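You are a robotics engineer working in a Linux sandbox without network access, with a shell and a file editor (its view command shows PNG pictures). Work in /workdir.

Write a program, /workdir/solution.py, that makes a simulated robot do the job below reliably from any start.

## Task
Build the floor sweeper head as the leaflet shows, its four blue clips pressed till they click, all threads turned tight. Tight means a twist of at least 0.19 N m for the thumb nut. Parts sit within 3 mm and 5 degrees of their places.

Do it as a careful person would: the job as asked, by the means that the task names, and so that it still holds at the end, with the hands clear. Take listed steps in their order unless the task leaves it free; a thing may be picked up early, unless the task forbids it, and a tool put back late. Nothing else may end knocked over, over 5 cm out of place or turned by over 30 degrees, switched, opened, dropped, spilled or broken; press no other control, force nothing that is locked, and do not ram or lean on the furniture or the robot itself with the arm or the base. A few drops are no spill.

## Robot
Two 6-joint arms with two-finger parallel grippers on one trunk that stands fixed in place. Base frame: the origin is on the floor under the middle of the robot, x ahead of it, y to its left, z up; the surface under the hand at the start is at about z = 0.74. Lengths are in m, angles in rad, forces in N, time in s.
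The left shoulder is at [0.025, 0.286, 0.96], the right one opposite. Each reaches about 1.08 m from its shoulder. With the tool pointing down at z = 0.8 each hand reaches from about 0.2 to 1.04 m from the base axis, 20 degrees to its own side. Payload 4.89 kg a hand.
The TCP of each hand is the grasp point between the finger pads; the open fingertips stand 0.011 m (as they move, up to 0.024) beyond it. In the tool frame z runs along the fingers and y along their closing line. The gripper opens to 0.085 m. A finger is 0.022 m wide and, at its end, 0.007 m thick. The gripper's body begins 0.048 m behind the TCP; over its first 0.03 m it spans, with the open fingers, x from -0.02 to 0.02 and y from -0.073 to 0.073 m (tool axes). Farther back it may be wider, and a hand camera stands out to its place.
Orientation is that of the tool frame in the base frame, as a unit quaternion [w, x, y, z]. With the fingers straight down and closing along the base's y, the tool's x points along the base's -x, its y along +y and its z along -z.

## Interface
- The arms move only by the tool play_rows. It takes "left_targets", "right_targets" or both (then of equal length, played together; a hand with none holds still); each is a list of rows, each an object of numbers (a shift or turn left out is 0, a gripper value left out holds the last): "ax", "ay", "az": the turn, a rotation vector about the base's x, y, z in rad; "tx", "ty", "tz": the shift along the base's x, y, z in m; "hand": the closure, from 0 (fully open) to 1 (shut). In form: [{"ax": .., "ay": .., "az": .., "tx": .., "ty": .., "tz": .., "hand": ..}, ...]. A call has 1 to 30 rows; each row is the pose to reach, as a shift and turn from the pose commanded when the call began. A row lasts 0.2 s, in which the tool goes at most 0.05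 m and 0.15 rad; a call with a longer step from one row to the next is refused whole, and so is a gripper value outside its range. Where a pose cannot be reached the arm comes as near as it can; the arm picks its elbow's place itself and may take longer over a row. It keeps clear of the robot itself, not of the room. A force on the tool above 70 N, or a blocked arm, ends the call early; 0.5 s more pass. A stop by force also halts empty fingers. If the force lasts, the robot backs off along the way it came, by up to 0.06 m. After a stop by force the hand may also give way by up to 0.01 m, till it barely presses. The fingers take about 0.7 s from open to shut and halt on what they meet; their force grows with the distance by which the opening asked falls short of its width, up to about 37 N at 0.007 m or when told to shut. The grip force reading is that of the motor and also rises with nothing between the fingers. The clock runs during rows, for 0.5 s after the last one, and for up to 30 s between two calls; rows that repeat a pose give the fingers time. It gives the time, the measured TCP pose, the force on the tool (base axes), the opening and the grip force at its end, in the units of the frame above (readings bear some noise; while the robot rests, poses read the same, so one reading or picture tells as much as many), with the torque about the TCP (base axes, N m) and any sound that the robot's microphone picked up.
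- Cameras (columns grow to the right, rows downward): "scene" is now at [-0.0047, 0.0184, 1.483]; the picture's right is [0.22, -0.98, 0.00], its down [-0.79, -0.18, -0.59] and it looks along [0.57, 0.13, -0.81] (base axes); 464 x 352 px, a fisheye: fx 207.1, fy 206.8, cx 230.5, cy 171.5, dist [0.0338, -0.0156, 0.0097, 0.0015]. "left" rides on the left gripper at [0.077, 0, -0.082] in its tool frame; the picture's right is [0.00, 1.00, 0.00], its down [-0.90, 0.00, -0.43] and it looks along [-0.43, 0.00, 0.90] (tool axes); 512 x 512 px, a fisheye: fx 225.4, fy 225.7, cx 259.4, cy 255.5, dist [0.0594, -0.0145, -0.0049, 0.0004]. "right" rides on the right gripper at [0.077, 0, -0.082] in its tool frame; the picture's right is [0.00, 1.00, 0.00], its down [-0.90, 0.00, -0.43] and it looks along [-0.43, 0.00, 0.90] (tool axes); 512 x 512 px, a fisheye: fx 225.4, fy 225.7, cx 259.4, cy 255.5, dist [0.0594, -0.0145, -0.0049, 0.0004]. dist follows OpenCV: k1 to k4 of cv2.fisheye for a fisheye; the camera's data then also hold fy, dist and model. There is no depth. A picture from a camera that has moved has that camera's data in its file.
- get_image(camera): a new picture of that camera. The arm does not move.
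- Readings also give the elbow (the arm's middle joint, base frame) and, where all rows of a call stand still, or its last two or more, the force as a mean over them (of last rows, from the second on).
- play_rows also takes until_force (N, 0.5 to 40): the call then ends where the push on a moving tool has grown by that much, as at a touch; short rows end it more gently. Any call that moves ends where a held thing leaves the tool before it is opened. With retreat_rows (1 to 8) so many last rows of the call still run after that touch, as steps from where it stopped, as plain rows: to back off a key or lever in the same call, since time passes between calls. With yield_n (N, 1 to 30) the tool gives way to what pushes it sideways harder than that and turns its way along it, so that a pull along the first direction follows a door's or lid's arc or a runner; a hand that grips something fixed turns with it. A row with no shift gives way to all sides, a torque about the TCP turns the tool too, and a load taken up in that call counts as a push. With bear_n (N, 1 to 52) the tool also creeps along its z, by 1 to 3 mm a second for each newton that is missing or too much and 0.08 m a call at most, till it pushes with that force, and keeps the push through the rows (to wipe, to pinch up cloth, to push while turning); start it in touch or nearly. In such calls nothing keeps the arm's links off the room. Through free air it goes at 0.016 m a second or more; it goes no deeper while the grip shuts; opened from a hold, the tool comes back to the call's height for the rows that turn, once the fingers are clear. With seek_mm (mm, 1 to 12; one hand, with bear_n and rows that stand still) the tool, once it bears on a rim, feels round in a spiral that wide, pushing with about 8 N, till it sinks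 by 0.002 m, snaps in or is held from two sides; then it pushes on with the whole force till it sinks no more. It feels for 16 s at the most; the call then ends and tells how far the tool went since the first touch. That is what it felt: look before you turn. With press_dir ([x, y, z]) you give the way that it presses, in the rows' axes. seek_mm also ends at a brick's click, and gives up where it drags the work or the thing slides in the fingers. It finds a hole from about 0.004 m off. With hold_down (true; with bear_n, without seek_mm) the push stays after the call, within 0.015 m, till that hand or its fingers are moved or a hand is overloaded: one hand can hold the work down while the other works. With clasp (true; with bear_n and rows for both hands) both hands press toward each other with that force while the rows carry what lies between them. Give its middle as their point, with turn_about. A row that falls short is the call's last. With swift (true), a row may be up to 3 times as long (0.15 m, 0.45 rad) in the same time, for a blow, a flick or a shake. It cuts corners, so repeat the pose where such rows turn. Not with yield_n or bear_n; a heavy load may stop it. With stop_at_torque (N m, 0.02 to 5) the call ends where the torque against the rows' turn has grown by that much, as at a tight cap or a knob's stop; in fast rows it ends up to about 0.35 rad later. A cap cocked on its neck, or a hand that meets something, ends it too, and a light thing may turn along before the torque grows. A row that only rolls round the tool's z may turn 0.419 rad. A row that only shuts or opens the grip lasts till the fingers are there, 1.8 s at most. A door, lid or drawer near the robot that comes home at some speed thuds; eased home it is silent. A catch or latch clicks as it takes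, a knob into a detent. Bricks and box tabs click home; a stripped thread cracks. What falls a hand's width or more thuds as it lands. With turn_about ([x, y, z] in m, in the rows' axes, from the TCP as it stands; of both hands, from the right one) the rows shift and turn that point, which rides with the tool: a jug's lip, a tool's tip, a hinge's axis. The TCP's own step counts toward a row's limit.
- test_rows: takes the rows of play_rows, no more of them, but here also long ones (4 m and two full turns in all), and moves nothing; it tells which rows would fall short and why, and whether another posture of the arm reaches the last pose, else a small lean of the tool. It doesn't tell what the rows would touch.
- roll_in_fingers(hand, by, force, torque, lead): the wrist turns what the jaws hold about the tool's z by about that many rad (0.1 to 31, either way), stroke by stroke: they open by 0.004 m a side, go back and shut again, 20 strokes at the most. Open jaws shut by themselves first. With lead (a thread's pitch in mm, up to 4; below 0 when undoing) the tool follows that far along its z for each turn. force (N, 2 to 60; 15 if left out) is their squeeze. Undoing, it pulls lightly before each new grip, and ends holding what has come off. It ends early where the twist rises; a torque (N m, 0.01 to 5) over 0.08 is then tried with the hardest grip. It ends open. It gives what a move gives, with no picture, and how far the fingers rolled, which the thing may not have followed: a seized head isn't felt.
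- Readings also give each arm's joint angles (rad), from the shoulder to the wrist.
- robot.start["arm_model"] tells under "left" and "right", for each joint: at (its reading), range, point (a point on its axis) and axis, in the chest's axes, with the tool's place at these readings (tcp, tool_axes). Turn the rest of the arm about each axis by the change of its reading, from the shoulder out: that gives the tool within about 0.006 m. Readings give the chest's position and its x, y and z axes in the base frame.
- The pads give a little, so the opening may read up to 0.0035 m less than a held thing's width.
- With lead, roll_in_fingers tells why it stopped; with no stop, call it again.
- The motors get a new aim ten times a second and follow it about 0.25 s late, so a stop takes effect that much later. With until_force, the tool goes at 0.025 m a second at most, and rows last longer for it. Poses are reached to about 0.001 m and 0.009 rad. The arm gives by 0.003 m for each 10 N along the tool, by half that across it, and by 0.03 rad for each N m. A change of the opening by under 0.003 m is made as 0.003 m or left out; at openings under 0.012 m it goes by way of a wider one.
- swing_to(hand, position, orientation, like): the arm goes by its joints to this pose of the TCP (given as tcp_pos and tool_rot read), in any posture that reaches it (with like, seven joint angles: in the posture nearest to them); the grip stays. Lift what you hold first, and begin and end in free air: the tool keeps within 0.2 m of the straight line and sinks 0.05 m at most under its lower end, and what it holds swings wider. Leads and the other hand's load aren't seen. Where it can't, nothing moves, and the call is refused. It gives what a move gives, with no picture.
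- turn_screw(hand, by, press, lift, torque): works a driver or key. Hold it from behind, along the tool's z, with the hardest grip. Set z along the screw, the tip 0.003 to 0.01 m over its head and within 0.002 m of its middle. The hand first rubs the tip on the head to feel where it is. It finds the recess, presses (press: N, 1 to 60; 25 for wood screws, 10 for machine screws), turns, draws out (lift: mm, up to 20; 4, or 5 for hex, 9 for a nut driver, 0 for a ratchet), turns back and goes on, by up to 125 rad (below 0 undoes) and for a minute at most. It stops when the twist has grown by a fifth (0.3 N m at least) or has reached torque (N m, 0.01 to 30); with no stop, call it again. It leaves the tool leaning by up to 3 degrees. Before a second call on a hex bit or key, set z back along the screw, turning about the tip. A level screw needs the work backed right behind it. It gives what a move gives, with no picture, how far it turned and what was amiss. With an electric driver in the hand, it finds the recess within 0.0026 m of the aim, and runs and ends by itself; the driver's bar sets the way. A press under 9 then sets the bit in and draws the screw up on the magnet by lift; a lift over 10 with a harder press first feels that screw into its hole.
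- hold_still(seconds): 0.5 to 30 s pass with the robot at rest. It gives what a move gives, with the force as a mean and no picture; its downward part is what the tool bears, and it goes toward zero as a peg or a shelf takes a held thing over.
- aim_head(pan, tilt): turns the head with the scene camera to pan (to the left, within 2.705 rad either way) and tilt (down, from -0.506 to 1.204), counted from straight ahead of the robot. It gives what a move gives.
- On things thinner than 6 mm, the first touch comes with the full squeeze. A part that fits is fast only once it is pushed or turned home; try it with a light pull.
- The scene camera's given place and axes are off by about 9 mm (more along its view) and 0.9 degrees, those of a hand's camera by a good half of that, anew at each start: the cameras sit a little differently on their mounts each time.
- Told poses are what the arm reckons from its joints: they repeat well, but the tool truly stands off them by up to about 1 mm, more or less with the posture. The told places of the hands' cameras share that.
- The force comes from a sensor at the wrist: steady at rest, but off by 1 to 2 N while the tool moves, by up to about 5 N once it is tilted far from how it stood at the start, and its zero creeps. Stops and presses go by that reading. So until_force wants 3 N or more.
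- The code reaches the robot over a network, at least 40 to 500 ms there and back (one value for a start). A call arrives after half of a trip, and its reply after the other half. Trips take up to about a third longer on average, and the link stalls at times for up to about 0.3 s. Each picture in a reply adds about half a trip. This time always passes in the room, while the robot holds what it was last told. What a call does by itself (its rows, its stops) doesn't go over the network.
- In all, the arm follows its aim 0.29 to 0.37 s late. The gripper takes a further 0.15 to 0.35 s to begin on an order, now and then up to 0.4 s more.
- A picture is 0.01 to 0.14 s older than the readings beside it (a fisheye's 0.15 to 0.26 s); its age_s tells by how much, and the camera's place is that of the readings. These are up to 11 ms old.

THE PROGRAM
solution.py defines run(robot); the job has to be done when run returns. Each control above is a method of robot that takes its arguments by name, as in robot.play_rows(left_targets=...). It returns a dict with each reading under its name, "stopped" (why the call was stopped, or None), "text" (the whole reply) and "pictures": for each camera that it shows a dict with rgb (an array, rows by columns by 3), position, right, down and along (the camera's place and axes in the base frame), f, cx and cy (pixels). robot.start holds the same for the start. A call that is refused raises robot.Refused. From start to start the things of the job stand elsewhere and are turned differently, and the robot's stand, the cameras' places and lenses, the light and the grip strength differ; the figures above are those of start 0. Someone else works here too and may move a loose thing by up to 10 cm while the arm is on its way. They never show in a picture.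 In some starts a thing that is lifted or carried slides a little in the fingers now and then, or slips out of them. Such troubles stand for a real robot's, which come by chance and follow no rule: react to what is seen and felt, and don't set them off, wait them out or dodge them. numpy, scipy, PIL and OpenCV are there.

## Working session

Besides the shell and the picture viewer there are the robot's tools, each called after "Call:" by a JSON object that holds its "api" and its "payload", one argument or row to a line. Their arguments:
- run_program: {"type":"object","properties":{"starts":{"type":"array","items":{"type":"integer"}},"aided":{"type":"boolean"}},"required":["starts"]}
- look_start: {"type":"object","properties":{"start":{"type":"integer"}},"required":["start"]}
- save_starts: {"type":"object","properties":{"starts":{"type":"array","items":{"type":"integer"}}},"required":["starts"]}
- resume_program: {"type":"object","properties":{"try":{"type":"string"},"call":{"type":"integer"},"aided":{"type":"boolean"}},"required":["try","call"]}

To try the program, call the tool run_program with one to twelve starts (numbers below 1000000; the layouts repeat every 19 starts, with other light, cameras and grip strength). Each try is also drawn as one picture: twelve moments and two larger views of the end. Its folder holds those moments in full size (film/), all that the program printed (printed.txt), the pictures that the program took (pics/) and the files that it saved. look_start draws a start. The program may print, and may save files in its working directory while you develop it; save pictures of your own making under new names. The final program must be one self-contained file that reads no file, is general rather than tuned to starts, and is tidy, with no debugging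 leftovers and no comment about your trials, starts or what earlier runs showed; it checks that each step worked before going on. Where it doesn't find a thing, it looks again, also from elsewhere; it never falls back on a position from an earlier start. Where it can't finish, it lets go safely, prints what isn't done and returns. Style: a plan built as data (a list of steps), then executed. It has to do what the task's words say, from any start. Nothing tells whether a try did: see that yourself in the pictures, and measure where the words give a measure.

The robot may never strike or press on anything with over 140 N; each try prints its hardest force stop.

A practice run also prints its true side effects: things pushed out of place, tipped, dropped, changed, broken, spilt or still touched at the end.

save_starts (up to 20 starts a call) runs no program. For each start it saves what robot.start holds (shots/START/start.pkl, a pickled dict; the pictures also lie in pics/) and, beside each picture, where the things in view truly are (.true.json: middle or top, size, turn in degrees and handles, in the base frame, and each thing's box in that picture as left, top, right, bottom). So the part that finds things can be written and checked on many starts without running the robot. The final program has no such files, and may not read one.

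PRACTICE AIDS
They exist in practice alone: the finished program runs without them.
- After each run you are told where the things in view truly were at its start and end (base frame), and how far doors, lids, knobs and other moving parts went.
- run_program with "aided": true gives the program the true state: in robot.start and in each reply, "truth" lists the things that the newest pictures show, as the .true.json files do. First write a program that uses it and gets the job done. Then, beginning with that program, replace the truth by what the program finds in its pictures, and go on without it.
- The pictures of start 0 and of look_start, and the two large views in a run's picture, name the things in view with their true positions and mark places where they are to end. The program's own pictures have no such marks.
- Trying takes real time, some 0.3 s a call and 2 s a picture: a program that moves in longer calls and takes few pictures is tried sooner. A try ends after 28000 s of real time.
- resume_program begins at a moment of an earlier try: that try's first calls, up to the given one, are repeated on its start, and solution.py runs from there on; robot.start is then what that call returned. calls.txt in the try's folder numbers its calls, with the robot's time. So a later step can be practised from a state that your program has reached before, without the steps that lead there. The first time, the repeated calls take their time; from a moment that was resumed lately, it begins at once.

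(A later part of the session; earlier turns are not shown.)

```bash
cd /workdir && cat src/50_chassis.py src/55_find.py
```

```text
# ---------------------------------------------------------------- finding the chassis, calibrating the cameras

BENCH_Z = 0.75


def level_grid(x, y, z, cell):
    """Points of a level grid, indexed by x and then y."""
    xs, ys = np.meshgrid(np.arange(*x, cell), np.arange(*y, cell), indexing="ij")
    return np.stack([xs, ys, np.full_like(xs, z)], -1)


def chassis_guesses(view):
    """Poses at which a dark plate with two light windows shows in the view, the likeliest first."""
    cell = 3 * MM
    grid = level_grid((0.2, 1.1), (-0.6, 0.7), BENCH_Z + 6 * MM, cell)
    pixels = view.project(grid)
    seen = view.sample(view.open_area, pixels)
    light = np.log(view.sample(view.rgb, pixels)[..., 0] + 10)
    light = np.clip(light - np.median(light[seen > 0]), -0.7, 0) + 0.3
    patch = level_grid((-0.15, 0.15 + cell / 2), (-0.15, 0.15 + cell / 2), 2 * MM, cell)
    guesses = []
    for yaw in np.arange(-88, 92, 4) * DEG:
        local = place(pose(turn=-yaw * Z), patch.reshape(-1, 3))
        inside, around = PLATE.distance(local) < 0, np.abs(local[:, :2]).max(1) < 0.115
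        template = (around & ~inside) / np.sum(around & ~inside) - inside / inside.sum()
        score = cv2.filter2D(light * seen, -1, template.reshape(patch.shape[:2]), borderType=cv2.BORDER_CONSTANT)
        x, y, _ = grid[np.unravel_index(score.argmax(), score.shape)]
        guesses.append((score.max(), pose((x, y, BENCH_Z), yaw * Z)))
    return [T for _, T in sorted(guesses, key=lambda guess: -guess[0])[:3]]


def fit_chassis(view, T):
    """Fits the bare chassis in one view, from up to about a centimetre off."""
    prior = firmness(0.01, 0.015)
    rough = fit_edges([view], PLATE, T, prior, reaches=(14, 12, 9, 6, 4, 3))
    return fit_edges([view], CHASSIS, rough.pose, prior, reaches=(3, 2, 1.5, 1.5), anchor=T)


def solve_mount(views, fits, chassis):
    """The camera's true pose on its told one, and the chassis's pose, that agree best with fits in several views."""
    seen = [inverse(view.pose) @ fit.pose for view, fit in zip(views, fits)]
    arm_error = np.linalg.inv(firmness(0.4 * MM, 0.07 * DEG))
    scales = [np.linalg.cholesky(np.linalg.inv(4 * np.linalg.inv(fit.information) + arm_error)).T for fit in fits]
    level = pose((*chassis[:2, 3], BENCH_Z), heading(chassis) * Z)

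    def misfit(x):
        mount, T = pose(x[:3], x[3:6]), nudged(level, x[6:])
        each = [scale @ between(T, view.told @ mount @ S) for view, S, scale in zip(views, seen, scales)]
        return np.concatenate(each + [x[:3] / (8 * MM), x[3:6] / DEG, x[8:11] / (MM, 0.02 * DEG, 0.02 * DEG)])

    x = least_squares(misfit, np.zeros(12), loss="soft_l1", x_scale=0.001).x
    return pose(x[:3], x[3:6]), nudged(level, x[6:])


def find_chassis(view):
    return max((fit_chassis(view, T) for T in chassis_guesses(view)), key=lambda fit: fit.support)


def find_leaflet(views, board):
    """The best fit of the leaflet, which stands on the table behind the board."""
    foot = board @ pose((0.24, 0, TABLE_Z))
    views = [view for view in views if norm(view.eye - foot[:3, 3]) < 0.45]
    prior = firmness((8 * MM, 10 * MM, 0.3 * MM), (0.05 * DEG, 0.05 * DEG, 2 * DEG))
    starts = [foot @ pose(Y * y * MM, Z * yaw * DEG) for y in range(-120, 121, 15) for yaw in (-3, 0, 3)]
    rough = max((fit_edges(views, SHEET, T, prior, (), (8, 5, 3)) for T in starts), key=lambda fit: fit.evidence)
    return fit_edges(views, SHEET, rough.pose, prior, (), (3, 2, 1.5))


def calibration(views):
    """The camera's mount, the chassis's pose and the support in the median view, from several views of it."""
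    fits = [find_chassis(views[0])]
    mount, chassis = solve_mount(views[:1], fits, fits[0].pose)
    for _ in range(2):
        for view in views:
            view.pose = view.told @ mount
        fits = [fit_chassis(view, chassis) for view in views]
        bar = 0.75 * max(fit.support for fit in fits)
        good = [(view, fit) for view, fit in zip(views, fits) if fit.support >= bar]
        mount, chassis = solve_mount(*zip(*good), chassis)
    return mount, chassis, np.median([fit.support for fit in fits])


# ---------------------------------------------------------------- finding loose parts

PILE = 125 * MM  # how high over the board a dropped part may lie
ANY_TURNS = Rotation.from_quat(np.random.default_rng(0).normal(size=(800, 4))).as_matrix()


def table_white(views, chassis):
    """The colour cast of the table in front of the board in these views."""
    points = place(chassis, level_grid((-0.2, -0.14), (-0.2, 0.2), TABLE_Z, 0.01).reshape(-1, 3))
    colours = [view.sample(view.rgb, view.project(points)[None])[0][view.clear(points)] for view in views]
    return np.median(np.vstack(colours), 0) / WHITE_LEVEL


@functools.lru_cache(maxsize=None)
def resting(kind, rest):
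    """The pose that rests the kind on z = 0 with its middle on the z axis."""
    turn = pose(turn=rest)
    return shifted(turn, -np.r_[place(turn, kind.shape.middle)[:2], lowest([(kind.shape, turn)])])


def squared(shape, T):
    """The pose T with the shape lying flat on a face, if it all but does."""
    axis = np.abs(T[2, :3]).argmax()
    turn = np.cross(T[:3, axis] * np.sign(T[2, axis]), Z)
    middle = place(T, shape.middle)
    return pose(middle, turn) @ pose(-middle) @ T if norm(turn) * shape.radius < MM else T


@functools.lru_cache(maxsize=None)
def probes(kind):
    """Points inside the kind's shape, and points beside it."""
    shape = kind.shape
    shell, count = max(8 * MM, 0.12 * shape.radius), int(80 + shape.radius / MM)
    cloud = np.random.default_rng(0).uniform(shape.low - shell, shape.high + shell, (20000, 3))
    distance = shape.distance(cloud)
    return cloud[distance < 0][:count], cloud[(distance > 3 * MM) & (distance < shell)][:3 * count // 2]


def placements(kind, grid, filled, cell, levels):
    """(score, pose) for the flat placements of the kind that match the filled voxels best, the best first."""
    rim = int((1.2 * kind.shape.radius + 12 * MM) / cell) + 1
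    padded = np.pad(filled, ((rim, rim), (rim, rim), (0, 2 * rim)), constant_values=0.0)
    strides, values = np.array(padded.strides) // padded.itemsize, padded.ravel()
    spots = np.argwhere(ndimage.maximum_filter(filled.max(2), 3) > 0.25)
    origins = ((spots + rim) @ strides[:2])[:, None]
    found = []
    for rest, level in itertools.product(kind.rests if len(spots) else (), levels):
        T = resting(kind, rest)
        sweep = np.pi if rest in (UPRIGHT, ON_HEAD) else 2 * np.pi
        for yaw in np.arange(0, sweep, min(15 * DEG, 1.5 * cell / kind.shape.radius)):
            inside, beside = (place(pose(turn=Z * yaw) @ T, points) for points in probes(kind))
            inner, outer = (np.round((points + Z * (level - grid[0, 0, 0, 2])) / cell).astype(int)
                            for points in (inside, beside[beside[:, 2] > 0]))
            inner[:, 2], outer[:, 2] = inner[:, 2].clip(0), outer[:, 2].clip(0)
            scores = values[origins + inner @ strides].mean(1)
            good = np.flatnonzero(scores > 0.1)
            if len(good):
                scores = scores[good] - 0.6 * values[origins[good] + outer @ strides].mean(1)
                x, y, _ = grid[(*spots[good[scores.argmax()]], 0)]
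                found.append((scores.max(), pose((x, y, level), Z * yaw) @ T))
    return sorted(found, key=lambda item: -item[0])


def distinct(shape, poses, apart, most):
    """The first of the poses at which the shape stands out so far from where it is at all earlier ones."""
    kept = []
    for T in poses:
        if len(kept) < most and all(shape.distance(place(inverse(P) @ T, shape.corners)).max() > apart for P in kept):
            kept.append(T)
    return kept


class Outline:
    """The patch that a part makes in a view: `own` marks its pixels, `possible` all those that it may cover."""

    def __init__(self, view, own, possible, depth):
        self.view, self.depth = view, depth
        rim = np.argwhere(own & ~ndimage.binary_erosion(own))[:, ::-1]
        self.rim = rim[::len(rim) // 120 + 1]
        self.nearest = ndimage.distance_transform_edt(~possible, return_distances=False, return_indices=True)[::-1]

    def pulls(self, points):
        """What draws a part's edge points into the patch and out to its rim: points, slopes and lengths in pixels."""
        pixels, slopes = self.view.project_with_slopes(points)
        cells = np.clip(np.round(pixels), 0, len(self.depth) - 1).astype(int)
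        columns, rows = cells.T
        seen = np.flatnonzero(norm(points - self.view.eye) < self.depth[rows, columns] + 3 * MM)
        closest = cKDTree(pixels).query(self.rim)[1]
        gaps = np.vstack([(self.nearest[:, rows, columns].T - cells)[seen], self.rim - pixels[closest]])
        index = np.r_[seen, closest]
        return points[index], np.einsum("kij,kj->ki", slopes[index], unit(gaps)), norm(gaps)


def fit_outlines(outlines, shape, T):
    """Moves the pose T, from far off, till the shape covers the outlines; gives the misfit and the pose."""
    samples, damping = shape.points[::len(shape.points) // 200 + 1], firmness(3 * MM, 3 * MM / shape.radius)
    for scale in (16, 12, 12, 8, 8, 6, 6, 4, 4, 3, 3, 2, 2):
        pulls = [outline.pulls(place(T, samples)) for outline in outlines]
        points, slopes, gaps = (np.concatenate(each) for each in zip(*pulls))
        middle = place(T, shape.middle)
        rows, weights = np.hstack([slopes, np.cross(points - middle, slopes)]), 1 / (1 + (gaps / scale) ** 2)
        step = 1.5 * np.linalg.solve((rows.T * weights) @ rows + damping, (rows.T * weights) @ gaps)
        T = pose(middle + step[:3], step[3:]) @ pose(-middle) @ T
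    return np.log1p((gaps / 2) ** 2).sum(), T


def fit_part(views, kind, guesses, others, prior):
    """The best fit of a part's edges: from the guesses, slid lengthwise or turned over."""
    shape = kind.shape
    middle = place(guesses[0], shape.middle)
    others = [(solid, T) for solid, T in others if solid.distance(place(inverse(T), middle)[None])[0] < 0.15]

    def best(starts, reaches=(5, 4, 3, 2, 1.5, 1.5)):
        fits = [fit_edges(views, shape, T, prior, others, reaches) for T in starts]
        LAST.append(sorted([(round(f.evidence), round(f.support, 2), int(np.abs(f.pose[2, :3]).argmax() * np.sign(f.pose[2,2]+0.5))) for f in fits])[::-1])  # DEV
        return max(fits, key=lambda fit: fit.evidence)

    fit, size = best(guesses), shape.high - shape.low
    for axis in np.eye(3)[size > 0.1]:
        slid = best([fit.pose @ pose(axis * far * MM) for far in range(-55, 56, 5)], (2.5,))
        fit = best([fit.pose, slid.pose])
    turns = [pose(shape.middle, turn * np.pi / 2) @ pose(-shape.middle) for turn in (0 * X, X, 2 * X, -X, Y, -Y)]
    twins = [fit.pose @ turn for turn in turns if np.allclose(np.abs(turn[:3, :3]) @ size, size, atol=4.5 * MM)]
    return best(twins) if len(kind.rests) > 1 else fit


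def fit_held(view, thing, tool):
    """The best fit of a part in the fingers. It may have sunk between the pads and, if long, have tipped; but the
    camera sees a comb edge-on, which tells neither."""
    shape, axes, pads = thing.kind.shape, tool[:3, :3], place(tool, 20 * MM * Z)
    deep = thing.kind is not ROLLER_COMB
    long = deep and shape.radius > 50 * MM
    shift = np.array([0.5 + 0.5 * long, 0.3, 0.3]) + 1.7 * deep * np.abs(axes[2]) * (1, 0, 1)
    play = np.linalg.inv(firmness(shift * MM, np.array([0.3, 0.4 + 0.6 * long, 0.3]) * DEG))
    fits = []
    for sink, tip in itertools.product((0, -3, 3, 6, 9) if deep else (0,), (0, -4, 4, -8, 8) if long else (0,)):
        T = pose(pads - sink * MM * Z, axes[:, 1] * tip * DEG) @ pose(-pads) @ thing.pose
        spread = np.block([[axes, np.cross(axes.T, T[:3, 3] - pads).T], [np.zeros((3, 3)), axes]])
        fit = fit_edges([view], shape, T, np.linalg.inv(spread @ play @ spread.T), (), (4, 3, 2, 1.5, 1.5))
        fits.append((fit.support * fit.count * (1 - abs(sink) / 40) * (0.8 if tip else 1), fit))
    return max(fits, key=lambda item: item[0])[1]


Sighting = collections.namedtuple("Sighting", "thing quality weight")


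class Search:
    """Finds parts in a set of views, each against what is already known to be there."""

    def __init__(self, views, bench, *without):
        self.views, self.board, self.leaflet = views, bench.board, bench.leaflet
        self.solids = [self.leaflet, (HOLDERS, self.board)]
        self.depths = [view.depth(self.solids) for view in views]
        self.explained = [np.zeros(view.rgb.shape[:2], bool) for view in views]
        self.backdrops = [self.backdrop(view) for view in views]
        for thing in bench.things(*without):
            self.add(thing)

    def backdrop(self, view):
        """Where the picture shows the leaflet, or the even white of the table, softly shaded at most."""
        light = view.shades[1]
        board = cv2.erode((view.depth([(BOARD, self.board)]) < 1).astype(np.uint8), np.ones((5, 5)))
        white = ((view.shades[0] == PALETTE.index(WHITE)) & (light > 0.5)).astype(np.float32)
        white = cv2.erode(white, np.ones((3, 3)))
        smooth = cv2.GaussianBlur(light * white, (0, 0), 3) / (cv2.GaussianBlur(white, (0, 0), 3) + 1e-6)
        rough = cv2.GaussianBlur(np.abs(light / (smooth + 1e-6) - 1) * white, (0, 0), 2)
        return (board == 0) & (light > 0.5) & (rough < 0.02) | (view.depth([self.leaflet], 4 * MM) < 1)

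    def add(self, thing):
        self.solids.append(thing.solid)
        for view, depth, explained in zip(self.views, self.depths, self.explained):
            own = view.depth([thing.solid], 1.5 * MM)
            explained[own < depth - 8 * MM] = False
            explained |= (own < np.minimum(1, depth + 8 * MM)) & view.shows(thing.kind)
            np.minimum(depth, own, out=depth)

    def votes(self, kind, i):
        """For each pixel of a view: 1 where it may show a new part of the kind, -1 where it cannot, else 0."""
        new = self.views[i].shows(kind) & ~self.explained[i] & ~(self.backdrops[i] & (kind.colour == WHITE))
        return np.where(self.views[i].shows(kind, 0.55), new, -1).astype(np.float32)

    def filled(self, kind, voxels):
        """For each voxel, how far the views that see it agree that it has the kind's colour, from -1 to 1."""
        total, weights = 0.0, 0.3
        flat = voxels.reshape(len(voxels), -1, 3)
        for i, view in enumerate(self.views):
            if norm(flat[::4, ::4] - view.eye).min() < 0.42:
                pixels, distance = view.project(flat), norm(flat - view.eye)
                weight = view.sample(view.open_area, pixels) * (distance < view.sample(self.depths[i], pixels))
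                weight *= (0.25 / distance) ** 3
                total, weights = total + weight * view.sample(self.votes(kind, i), pixels), weights + weight
        return np.broadcast_to(total / weights, flat.shape[:2]).reshape(voxels.shape[:-1])

    def match(self, kind, poses):
        """For each pose, how well the kind's colour fills the part there and stays out of its surroundings."""
        inside, beside = (self.filled(kind, np.array([place(T, points) for T in poses])) for points in probes(kind))
        return inside.mean(1) - 0.6 * beside.mean(1)

    def voxels(self, x, y, z, cell):
        heights = self.board[2, 3] + np.arange(*z, cell)
        return np.stack([level_grid(x, y, height, cell) for height in heights], 2)

    def best_views(self, shape, T):
        """The indices of the nearest views that show the shape at T."""
        middle, outline = place(T, shape.middle), place(T, shape.points[::9])
        merits = [view.clear(outline, self.solids).mean() / norm(view.eye - middle) ** 2 for view in self.views]
        return [i for i in np.argsort(merits)[::-1][:4] if merits[i] > 0.15 * max(merits)]

    def patches(self, kind, x, y, top):
        """Ranges of x and y round the patches of the kind's colour, up to this height over the board."""
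        cell = 5 * MM
        grid = level_grid(x, y, self.board[2, 3], cell)
        layers = (self.filled(kind, grid + Z * height) for height in np.arange(TABLE_Z + 7 * MM, top, 2 * cell))
        hits = functools.reduce(np.maximum, layers) > 0.25
        labels, _ = ndimage.label(ndimage.binary_dilation(hits, iterations=2))
        rim = np.array([-0.3, 0.3]) * kind.shape.radius
        return [(grid[piece][[0, -1], 0, 0] + rim, grid[piece][0, [0, -1], 1] + rim)
                for piece in ndimage.find_objects(labels) if hits[piece].sum() * cell >= kind.shape.radius]

    def fit_from(self, kind, guesses, prior):
        views = [self.views[i] for i in self.best_views(kind.shape, guesses[0])]
        return fit_part(views, kind, guesses, self.solids, prior)

    def lying_flat(self, kind, x, y):
        """Fits of a part that lies flat on the table or the board, for the likeliest spots within the ranges."""
        shape, cell = kind.shape, 6 * MM if kind is SWEEPER_HOOD else 2.5 * MM
        top = max(highest([(shape, resting(kind, rest))]) for rest in kind.rests)
        grid = self.voxels(x, y, (TABLE_Z + MM, top + 9 * MM), cell)
        filled = self.filled(kind, grid).copy()
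        for _ in range(3):
            ranked = placements(kind, grid, filled, cell, self.board[2, 3] + np.array([TABLE_Z, 0]))
            if not ranked or ranked[0][0] < 0.45:
                return
            best, first = ranked[0]
            near = [T for score, T in ranked if score > 0.7 * best
                    and norm(place(T, shape.middle) - place(first, shape.middle)) < 0.6 * shape.radius + 5 * MM]
            guesses = [T for axis in np.vstack([np.eye(3), -np.eye(3)])
                       for T in distinct(shape, [T for T in near if T[2, :3] @ axis > 0.5], 3 * MM, 5)]
            yield self.fit_from(kind, [first] + guesses, firmness((5 * MM, 5 * MM, MM), (2 * DEG, 2 * DEG, 8 * DEG)))
            filled[shape.distance(place(inverse(first), grid.reshape(-1, 3))).reshape(filled.shape) < 2 * cell] = 0

    def lying_anyhow(self, kind, x, y):
        """Fits of a part in any pose, for the largest lumps of its colour within the ranges."""
        shape, cell = kind.shape, 7 * MM if kind is SWEEPER_HOOD else 4 * MM
        grid = self.voxels(x, y, (TABLE_Z + 2 * MM, PILE + shape.radius / 2), cell)
        labels, _ = ndimage.label(self.filled(kind, grid) > 0.45)
        sizes = np.bincount(labels.ravel())[1:]
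        for lump in np.argsort(-sizes)[:3]:
            cloud = grid[labels == lump + 1]
            if len(cloud) * cell ** 3 < 0.15 * np.prod(shape.high - shape.low) / 2:
                return
            starts = [pose(cloud.mean(0), turn) @ pose(-shape.middle) for turn in ANY_TURNS]
            starts = [starts[i] for i in np.argsort(-self.match(kind, starts))[:24]]
            outlines = [self.outline(kind, i, cloud) for i in self.best_views(shape, starts[0])]
            if outlines:
                rough = sorted((fit_outlines(outlines, shape, T) for T in starts), key=lambda fit: fit[0])
                yield self.fit_from(kind, distinct(shape, [T for _, T in rough], 2 * MM, 8), firmness(4 * MM, 8 * DEG))

    def outline(self, kind, i, cloud):
        view, votes = self.views[i], self.votes(kind, i)
        pieces, _ = ndimage.label(ndimage.binary_opening((votes > 0) & (view.open_area > 0), np.ones((3, 3))))
        columns, rows = np.clip(view.project(cloud), 0, len(pieces) - 1).astype(int).T
        own = np.isin(pieces, pieces[rows, columns]) & (pieces > 0)
        return Outline(view, own, (votes >= 0) | (view.open_area == 0), self.depths[i])

    def likely(self, kind, fits):
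        """The first of the fits that colours and edges bear out and that rests on what is there, in a list."""
        for fit in fits:
            thing, match = Thing(kind, squared(kind.shape, fit.pose)), self.match(kind, [fit.pose])[0]
            LOG.append((kind.name, round(float(match), 2), LAST[-1][:3], thing.pose, round(fit.support, 2)))  # DEV
            beneath = self.solids[2:] + [(TABLE, self.board)], self.solids + [(BOARD, self.board), (TABLE, self.board)]
            rests = clearance([thing.solid], beneath[0]) > -3 * MM and clearance([thing.solid], beneath[1]) < 6 * MM
            if rests and fit.support > 0.3 and match * fit.support > 0.22:
                return [Sighting(thing, match * fit.support, match * fit.evidence)]
        return []

    def sightings(self, kind, x, y, anyhow):
        """The likeliest part within the ranges, in a list."""
        found = self.likely(kind, self.lying_flat(kind, x, y))
        if found and found[0].quality > (0.45 if anyhow else 0.28):
            return found
        found += self.likely(kind, self.lying_anyhow(kind, x, y)) if anyhow else []
        return sorted(found, key=lambda sighting: sighting.weight)[-1:] if anyhow else []

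    def find(self, kind, number, x, y, anyhow=False):
        """Up to number parts of the kind within the ranges of x and y; they count as known from then on."""
        patches = self.patches(kind, x, y, PILE if anyhow else 19 * MM)
        sightings, found = [self.sightings(kind, *patch, anyhow) for patch in patches], []
        while len(found) < number and any(sightings):
            found.append(max(sum(sightings, []), key=lambda sighting: sighting.quality).thing)
            self.add(found[-1])
            for i, patch in enumerate(patches if len(found) < number else ()):
                if any(norm(one.thing.middle - found[-1].middle) < 2 * kind.shape.radius for one in sightings[i]):
                    sightings[i] = self.sightings(kind, *patch, anyhow)
        return found

    def around(self, kind, spot, reach, guess=None):
        """The part of the kind within reach of the spot, in any pose, or None; guess is where it was last seen."""
        span = np.array([-1, 1]) * (reach + kind.shape.radius)
        found = [] if guess is None else self.likely(kind, [self.fit_from(kind, [guess], firmness(3 * MM, 4 * DEG))])
        for patch in self.patches(kind, spot[0] + span, spot[1] + span, PILE):
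            found += self.sightings(kind, *patch, anyhow=not any(one.quality > 0.45 for one in found))
        return max(found, key=lambda sighting: sighting.weight).thing if found else None
LOG = []  # DEV
LAST = []  # DEV
```

```bash
cd /workdir && cat src/60_plan.py src/65_steps.py
```

```text
# ---------------------------------------------------------------- what stands on the bench, and how to grip it

class Bench:
    """The board, the chassis, the parts fitted to it (by step) and the loose ones, as far as they are known."""

    def __init__(self, board):
        self.board, self.chassis, self.leaflet = board, Thing(BASE, board), (LEAFLET_ROOM, board)
        self.fitted, self.loose = {}, []
        self.inspected = None  # the arm and the thing that it has just looked at
        self.doubts = []  # tool poses at which a grip has failed
        self.reviewed = False  # whether the fitted parts have been looked over since the last one went on
        self.dropped = set()  # the kinds of part of which one has slipped from the fingers

    def things(self, *without):
        return [thing for thing in (self.chassis, *self.fitted.values(), *self.loose) if thing not in without]

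    def solids(self, *without):
        fixtures = [(shape, self.board) for shape in (TABLE, BOARD, HOLDERS)] + [self.leaflet]
        return fixtures + [thing.solid for thing in self.things(*without)]

    def missing(self, kind):
        return kind.number - sum(thing.kind is kind for thing in self.things())

    def strays(self):
        """The loose things that lie on the chassis."""
        return [thing for thing in self.loose
                if np.abs(place(inverse(self.chassis.pose), thing.middle)[:2]).max() < 0.1]

    def seat(self, step, yaw=0.0, height=0.0):
        return self.chassis.pose @ pose(np.array(step.seat) * MM + Z * height, Z * yaw)

    def fit(self, step, thing):
        self.loose.remove(thing)
        self.fitted[step], self.doubts, self.reviewed = Thing(step.kind, self.seat(step)), [], False

    def correct(self, chassis):
        """Takes the chassis, with all that is fitted to it, to stand level at this pose."""
        change = pose(chassis[:3, 3], heading(chassis) * Z) @ inverse(self.chassis.pose)
        for thing in (self.chassis, *self.fitted.values()):
            thing.pose = change @ thing.pose

    @property
    def free_height(self):
        """The height above which nothing stands but the leaflet, even if a dropped part lies on top of the rest."""
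        unseen = max((kind.shape.radius for kind in self.dropped if self.missing(kind)), default=0.0)
        return highest([thing.solid for thing in self.things()]) + 13 * MM + 0.6 * unseen


@dataclass(eq=False)
class Grasp:
    """The tool's pose in the frame of a kind of part, the width between the fingers, and what speaks against it."""
    kind: Kind
    tool: np.ndarray
    width: float
    cost: float

    @property
    def opening(self):
        return max(self.width + 4 * MM, 12 * MM)

    def own_room(self):
        return self.room(np.eye(4), [(self.kind.shape, np.eye(4))])

    @property
    def bites(self):
        """Whether the part reaches well up on both pads."""
        pad = level_grid((-8, 9), (4, 21), 0, 1).reshape(-1, 3)[:, [0, 2, 1]] * (MM, 0, -MM) + tip_reach(self.width) * Z
        sides = (place(self.tool, pad + side * (self.width / 2 - MM) * Y) for side in (1, -1))
        return all(self.kind.shape.distance(points).min() < 0 for points in sides)

    def rests(self):
        """The rests in which the part can be taken up or set down by this grasp, the most upright first."""
        both = {tuple(sign * angle for angle in rest) for rest in self.kind.rests for sign in (1, -1)}
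        tools = {rest: resting(self.kind, rest) @ self.tool for rest in sorted(sorted(both), key=norm)}
        return [rest for rest, T in tools.items()
                if slant(T) < 52 * DEG and abs(T[2, 1]) < 0.05 and self.floor_room(rest) > MM and self.own_room > MM]

    def floor_room(self, rest):
        return lowest([(gripper(self.opening), resting(self.kind, rest) @ self.tool)])

    def room(self, T, solids):
        """The clearance of the slightly opened gripper when it takes this grasp of a part at T."""
        return clearance([(gripper(self.opening), T @ self.tool)], solids, 5 * MM)


@functools.lru_cache(maxsize=None)
def grasps(kind):
    """Every way of gripping the kind at its sites, from all round the closing line and at a few depths."""
    found = []
    for rank, (line, point, width) in enumerate(kind.sites):
        line, point, width = np.array(line, float), np.array(point) * MM, width * MM
        first = -Z if abs(line @ Z) < 0.5 else X
        for angle, side, back in itertools.product(np.arange(0, 360, 10) * DEG, (1, -1), (0, 2, 4, 6)):
            along = Rotation.from_rotvec(line * angle).apply(first)
            axes = np.column_stack([np.cross(side * line, along), side * line, along])
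            tool = pose(point - along * (tip_reach(width) + (back - 2.5) * MM), axes)
            found.append(Grasp(kind, tool, width, 0.1 * rank + back))
    return [grasp for grasp in found if grasp.bites]


def slant(T):
    """The angle between the tool's fingers and straight down."""
    return np.pi - tilt(T)


def fitting_grasps(kind, steepest=1 * DEG):
    """The grasps from above that can put the kind on its seat."""
    return [grasp for grasp in grasps(kind) if slant(grasp.tool) < steepest and grasp.own_room > MM]


def crowding(gap):
    """What it costs to have so little clearance."""
    return np.interp(gap / MM, (0.0, 0.5, 1.5, 3.0, 5.0), (np.inf, 6.0, 1.5, 0.5, 0.0))


def strain(arm, *poses):
    """What it costs the arm to take these poses, and others a hand's breadth above them."""
    joints = [arm.linkage.joints(shifted(T, Z * rise)) for T in poses for rise in (0, 0.1)]
    if any(j is None for j in joints) or min(arm.side * T[1, 3] for T in poses) < -0.25:
        return np.inf
    return max(0.3 * abs(j[5]) + 2 * max(0.0, 0.7 - j[2]) + max(0.0, abs(j[4] - np.pi / 2) - 0.6) for j in joints)


# ---------------------------------------------------------------- choosing the next move

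DETOUR = 6.0


@dataclass
class Move:
    """An arm takes a thing by a grasp. It may hand it to the other arm, which takes a second grasp of it at a
    meeting pose. Then the thing goes on its seat, turned by yaw, or else to a place on the board."""
    cost: float
    arm: Arm
    thing: Thing
    grasp: Grasp
    yaw: float = 0.0
    place: np.ndarray = None
    second: Grasp = None
    meeting: np.ndarray = None


def cheapest(moves):
    return min((move for move in moves if move and np.isfinite(move.cost)), key=lambda move: move.cost, default=None)


def takings(bench, arms, thing, choices, solids):
    """The moves by which an arm can take the thing where it lies with one of these grasps, the cheapest first."""
    lifted = [(thing.kind.shape, shifted(thing.pose, Z * rise * MM)) for rise in (6, 15, 30)]
    moves, covered = [], clearance(lifted, solids[5:]) < -2.5 * MM
    for grasp in choices:
        T = thing.pose @ grasp.tool
        if slant(T) > 56 * DEG or abs(T[2, 1]) > 0.65 or grasp.own_room < MM:
            continue
        extras = [strain(arm, T) - 1.5 * arm.side * (T[1, 3] - bench.board[1, 3]) - 2 * (bench.inspected == (arm, thing))
                  for arm in arms]
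        if np.isfinite(min(extras)):
            doubt = sum(np.abs(between(T, failed) / np.repeat((4 * MM, 15 * DEG), 3)).max() < 1 for failed in bench.doubts)
            cost = grasp.cost + crowding(grasp.room(thing.pose, solids)) + 4 * doubt + 8 * T[2, 1] ** 2
            cost += 3 * DETOUR * covered
            moves += [Move(cost + extra, arm, thing, grasp) for arm, extra in zip(arms, extras)]
    return sorted((move for move in moves if np.isfinite(move.cost)), key=lambda move: move.cost)


def seating(bench, arm, grasp, step, solids):
    """The cost and the yaw of the best way round in which the arm can seat a part that it holds by this grasp."""
    options = [(np.inf, 0.0)]
    for yaw in np.arange(step.ways) * 2 * np.pi / step.ways:
        target = bench.seat(step, yaw, (step.drop + step.proud) * MM)
        cost = strain(arm, target @ grasp.tool) + 6 * slant(grasp.tool)
        if np.isfinite(cost):
            options.append((cost + crowding(grasp.room(target, solids)), yaw))
    return min(options)


def direct_move(bench, arms, thing, step, solids):
    """The best way of taking the thing straight to its seat."""
    best = None
    for steepest in (1 * DEG, 31 * DEG):
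        for move in takings(bench, arms, thing, fitting_grasps(thing.kind, steepest), solids):
            if best is None or move.cost < best.cost:
                more, yaw = seating(bench, move.arm, move.grasp, step, solids)
                best = cheapest([best, replace(move, cost=move.cost + more, yaw=yaw)])
        if best:
            break
    return best


def meeting(giver, first, second):
    """The cost and the part's pose at which the two hands best hold it by these grasps, each from its own side."""
    across, centre = unit(first.tool[:3, 2] - second.tool[:3, 2]), (first.tool[:3, 3] + second.tool[:3, 3]) / 2
    options = [(np.inf, None)]
    for yaw in np.array([0, -20, 20, -40, 40]) * DEG:
        line = -giver.side * np.array([-np.sin(yaw), np.cos(yaw), 0])
        lined_up = Rotation.align_vectors([line], [across])[0]
        for spin, x in itertools.product(np.arange(0, 360, 15) * DEG, (0.48, 0.6)):
            turn = (Rotation.from_rotvec(line * spin) * lined_up).as_matrix()
            T = pose(np.array([x, 0.0, 1.02]) - turn @ centre, turn)
            giving, taking = T @ first.tool, T @ second.tool
            steepest = max(slant(giving), slant(taking))
            if steepest < 95 * DEG:
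                cost = strain(giver, giving, backed(giving, 0.1)) + steepest
                if np.isfinite(cost):
                    options.append((cost + strain(giver.partner, taking, backed(taking, 0.1)), T))
    return min(options, key=lambda option: option[0])


def handover_move(bench, arms, thing, step, solids):
    """The best way of getting a long thing that lies on its side or head to its seat, by way of the other hand."""
    if thing.kind.shape.radius < 50 * MM or tilt(thing.pose) < 45 * DEG:
        return None
    seats = {(arm, grasp): seating(bench, arm.partner, grasp, step, solids)
             for arm in arms for grasp in fitting_grasps(thing.kind) if grasp.cost < 2}
    pairs = []
    for move in takings(bench, arms, thing, grasps(thing.kind), solids):
        lean = 3 * slant(thing.pose @ move.grasp.tool)
        pairs += [replace(move, cost=DETOUR + move.cost + lean + second.cost + cost, second=second, yaw=yaw)
                  for (arm, second), (cost, yaw) in seats.items() if arm is move.arm and np.isfinite(cost)]
    found = []
    for move in sorted(pairs, key=lambda move: move.cost)[:400]:
        apart = clearance(*([(gripper(grasp.opening + 8 * MM), grasp.tool)] for grasp in (move.grasp, move.second)))
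        if apart > 10 * MM and len(found) < 8:
            cost, T = meeting(move.arm, move.grasp, move.second)
            found += [replace(move, cost=move.cost + cost / 2, meeting=T)] * bool(np.isfinite(cost))
    return cheapest(found)


@functools.lru_cache(maxsize=None)
def righting_grasps(kind, rest):
    """The grasps by which a part can be taken from this rest and set down more nearly upright."""
    return [grasp for grasp in grasps(kind) if rest in grasp.rests and norm(rest) > norm(grasp.rests[0])]


def free_place(bench, arm, grasp, rest, solids):
    """A pose on the board, with room all round, at which the arm can set a part down in this rest and right it."""
    shape, onward = grasp.kind.shape, righting_grasps(grasp.kind, rest)
    spots = level_grid((-0.08, 0.19), (-0.39, 0.4), 0.0, 0.03).reshape(-1, 3)
    points = place(bench.board, spots + 3 * MM * Z)
    free = np.min([solid.distance(place(inverse(T), points)) for solid, T in solids[2:]], 0)
    merit = np.minimum(free, shape.radius + 0.05) - 0.06 * norm(spots - (-0.03, 0.15 * arm.side, 0))
    for spot in spots[np.argsort(-merit)[:30]]:
        turned = [pose(spot, Z * yaw) @ resting(grasp.kind, rest) for yaw in np.arange(0, 360, 30) * DEG]
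        on_board = [bench.board @ T for T in turned
                    if BOARD.distance(place(T, shape.corners) * (1, 1, 0) - 5 * MM * Z).max() < -4 * MM]
        options = [(strain(arm, T @ grasp.tool) + strain(arm, T @ then.tool), T, then)
                   for T in on_board for then in onward[::len(onward) // 8 + 1] or [grasp]]
        for cost, T, then in sorted(options, key=lambda option: option[0])[:12]:
            if np.isfinite(cost) and clearance([(shape, T)], solids[2:]) > 12 * MM:
                if all(one.room(T, solids[2:]) > 4 * MM and one.room(T, solids[:2]) > MM for one in (grasp, then)):
                    return T
    return None


def side_move(bench, arms, thing, solids):
    """The best way of setting the thing down at a free place, as nearly upright as one grasp can get it."""
    options = []
    for move in takings(bench, arms, thing, [grasp for grasp in grasps(thing.kind) if grasp.rests], solids):
        rest = move.grasp.rests[0]
        lean = max(slant(T @ move.grasp.tool) for T in (thing.pose, resting(thing.kind, rest)))
        floor = crowding(move.grasp.floor_room(rest) - 0.5 * MM)
        options.append((norm(rest), DETOUR + move.cost + floor + lean, move, rest))
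    for _, same in itertools.groupby(sorted(options, key=lambda option: option[:2]), lambda option: option[0]):
        for _, cost, move, rest in list(same)[:6]:
            spot = free_place(bench, move.arm, move.grasp, rest, solids)
            if spot is not None:
                return replace(move, cost=cost, place=spot)
    return None


def own_move(bench, arms, thing, step, solids):
    """The best move of the thing itself: to its seat, by one hand or two, or else to a better place and rest."""
    move = direct_move(bench, arms, thing, step, solids) or handover_move(bench, arms, thing, step, solids)
    if move is None or move.cost > DETOUR + 2 and move.second is None:
        aside = side_move(bench, arms, thing, solids)
        onward = aside and direct_move(bench, arms, Thing(thing.kind, aside.place), step, solids)
        move = cheapest([move, aside and replace(aside, cost=aside.cost + (onward.cost if onward else DETOUR))])
    return move


def clearing_move(bench, arms, thing, step):
    """The best way of taking a loose neighbour away that hampers the thing."""
    gaps = {other: clearance([thing.solid], [other.solid], 0.05) for other in bench.loose if other is not thing}
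    moves = []
    for other in sorted((other for other in gaps if gaps[other] < 0.045), key=gaps.get)[:3]:
        aside = side_move(bench, arms, other, bench.solids(other))
        if aside:
            onward = own_move(bench, arms, thing, step, bench.solids(thing, other))
            moves.append(replace(aside, cost=aside.cost + (onward.cost if onward else 5 * DETOUR + gaps[other] / MM)))
    return cheapest(moves)


def next_move(bench, arms, step):
    """The best move toward doing the step; what lies on the chassis comes first."""
    strays = bench.strays()
    things = [thing for thing in strays or bench.loose if thing.kind is step.kind]
    if strays and not things:
        return cheapest(side_move(bench, arms, thing, bench.solids(thing)) for thing in strays)
    move = cheapest(direct_move(bench, arms, thing, step, bench.solids(thing)) for thing in things)
    if move is None or move.cost > DETOUR + 2:
        move = cheapest(own_move(bench, arms, thing, step, bench.solids(thing)) for thing in things)
    if move is None or move.cost > DETOUR + 2:
        move = cheapest([move] + [clearing_move(bench, arms, thing, step) for thing in things])
    return move


# ---------------------------------------------------------------- the plan

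@dataclass(eq=False)
class Step:
    """One part to be fitted. All in mm: seat is its place in the chassis's frame; entry is how far above the seat it
    first meets what takes it, drop how far above the seat it is let go, and proud how far above the seat it comes
    to rest before its finish. It fits in so many ways round, and it may cover what was fitted before."""
    kind: Kind
    seat: tuple
    entry: float
    drop: float = 0.0
    proud: float = 0.0
    finish: str = None
    ways: int = 2
    covers: bool = False

    def __str__(self):
        return f"{self.kind.name} at x {self.seat[0]:g}, y {self.seat[1]:g} mm on the chassis"


CORNERS = [(x, y) for y in (80, -80) for x in (27.25, -27.25)]
PLAN = ([Step(BEARING_BLOCK, (x, y, 4), entry=10) for x, y in CORNERS]
        + [Step(BRUSH_ROLLER, (x, 0, 1.4), entry=14) for x in (27.25, -27.25)]
        + [Step(BEARING_CLIP, (x, y, 23.3), entry=7, proud=1.2, finish="click") for x, y in CORNERS]
        + [Step(ROLLER_COMB, (x, 0, 4), entry=10, drop=6.5) for x in (53.3, -53.3)]
        + [Step(DUST_BOX, (x, 0, 4), entry=9) for x in (78.85, -78.85)]
        + [Step(SWEEPER_HOOD, (0, 0, 4.3), entry=78, covers=True), Step(POLE_BRACKET, (0, 0, 61.5), entry=21)]
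        + [Step(THUMB_NUT, (0, y, 69.7), entry=13, proud=6.3, finish="screw", ways=8) for y in (55, -55)])

CLICK_FORCES = (28, 36)  # N
TIGHT = 0.28  # N m
MOST_TROUBLES, MOST_MOVES = 8, 24  # for each step
```

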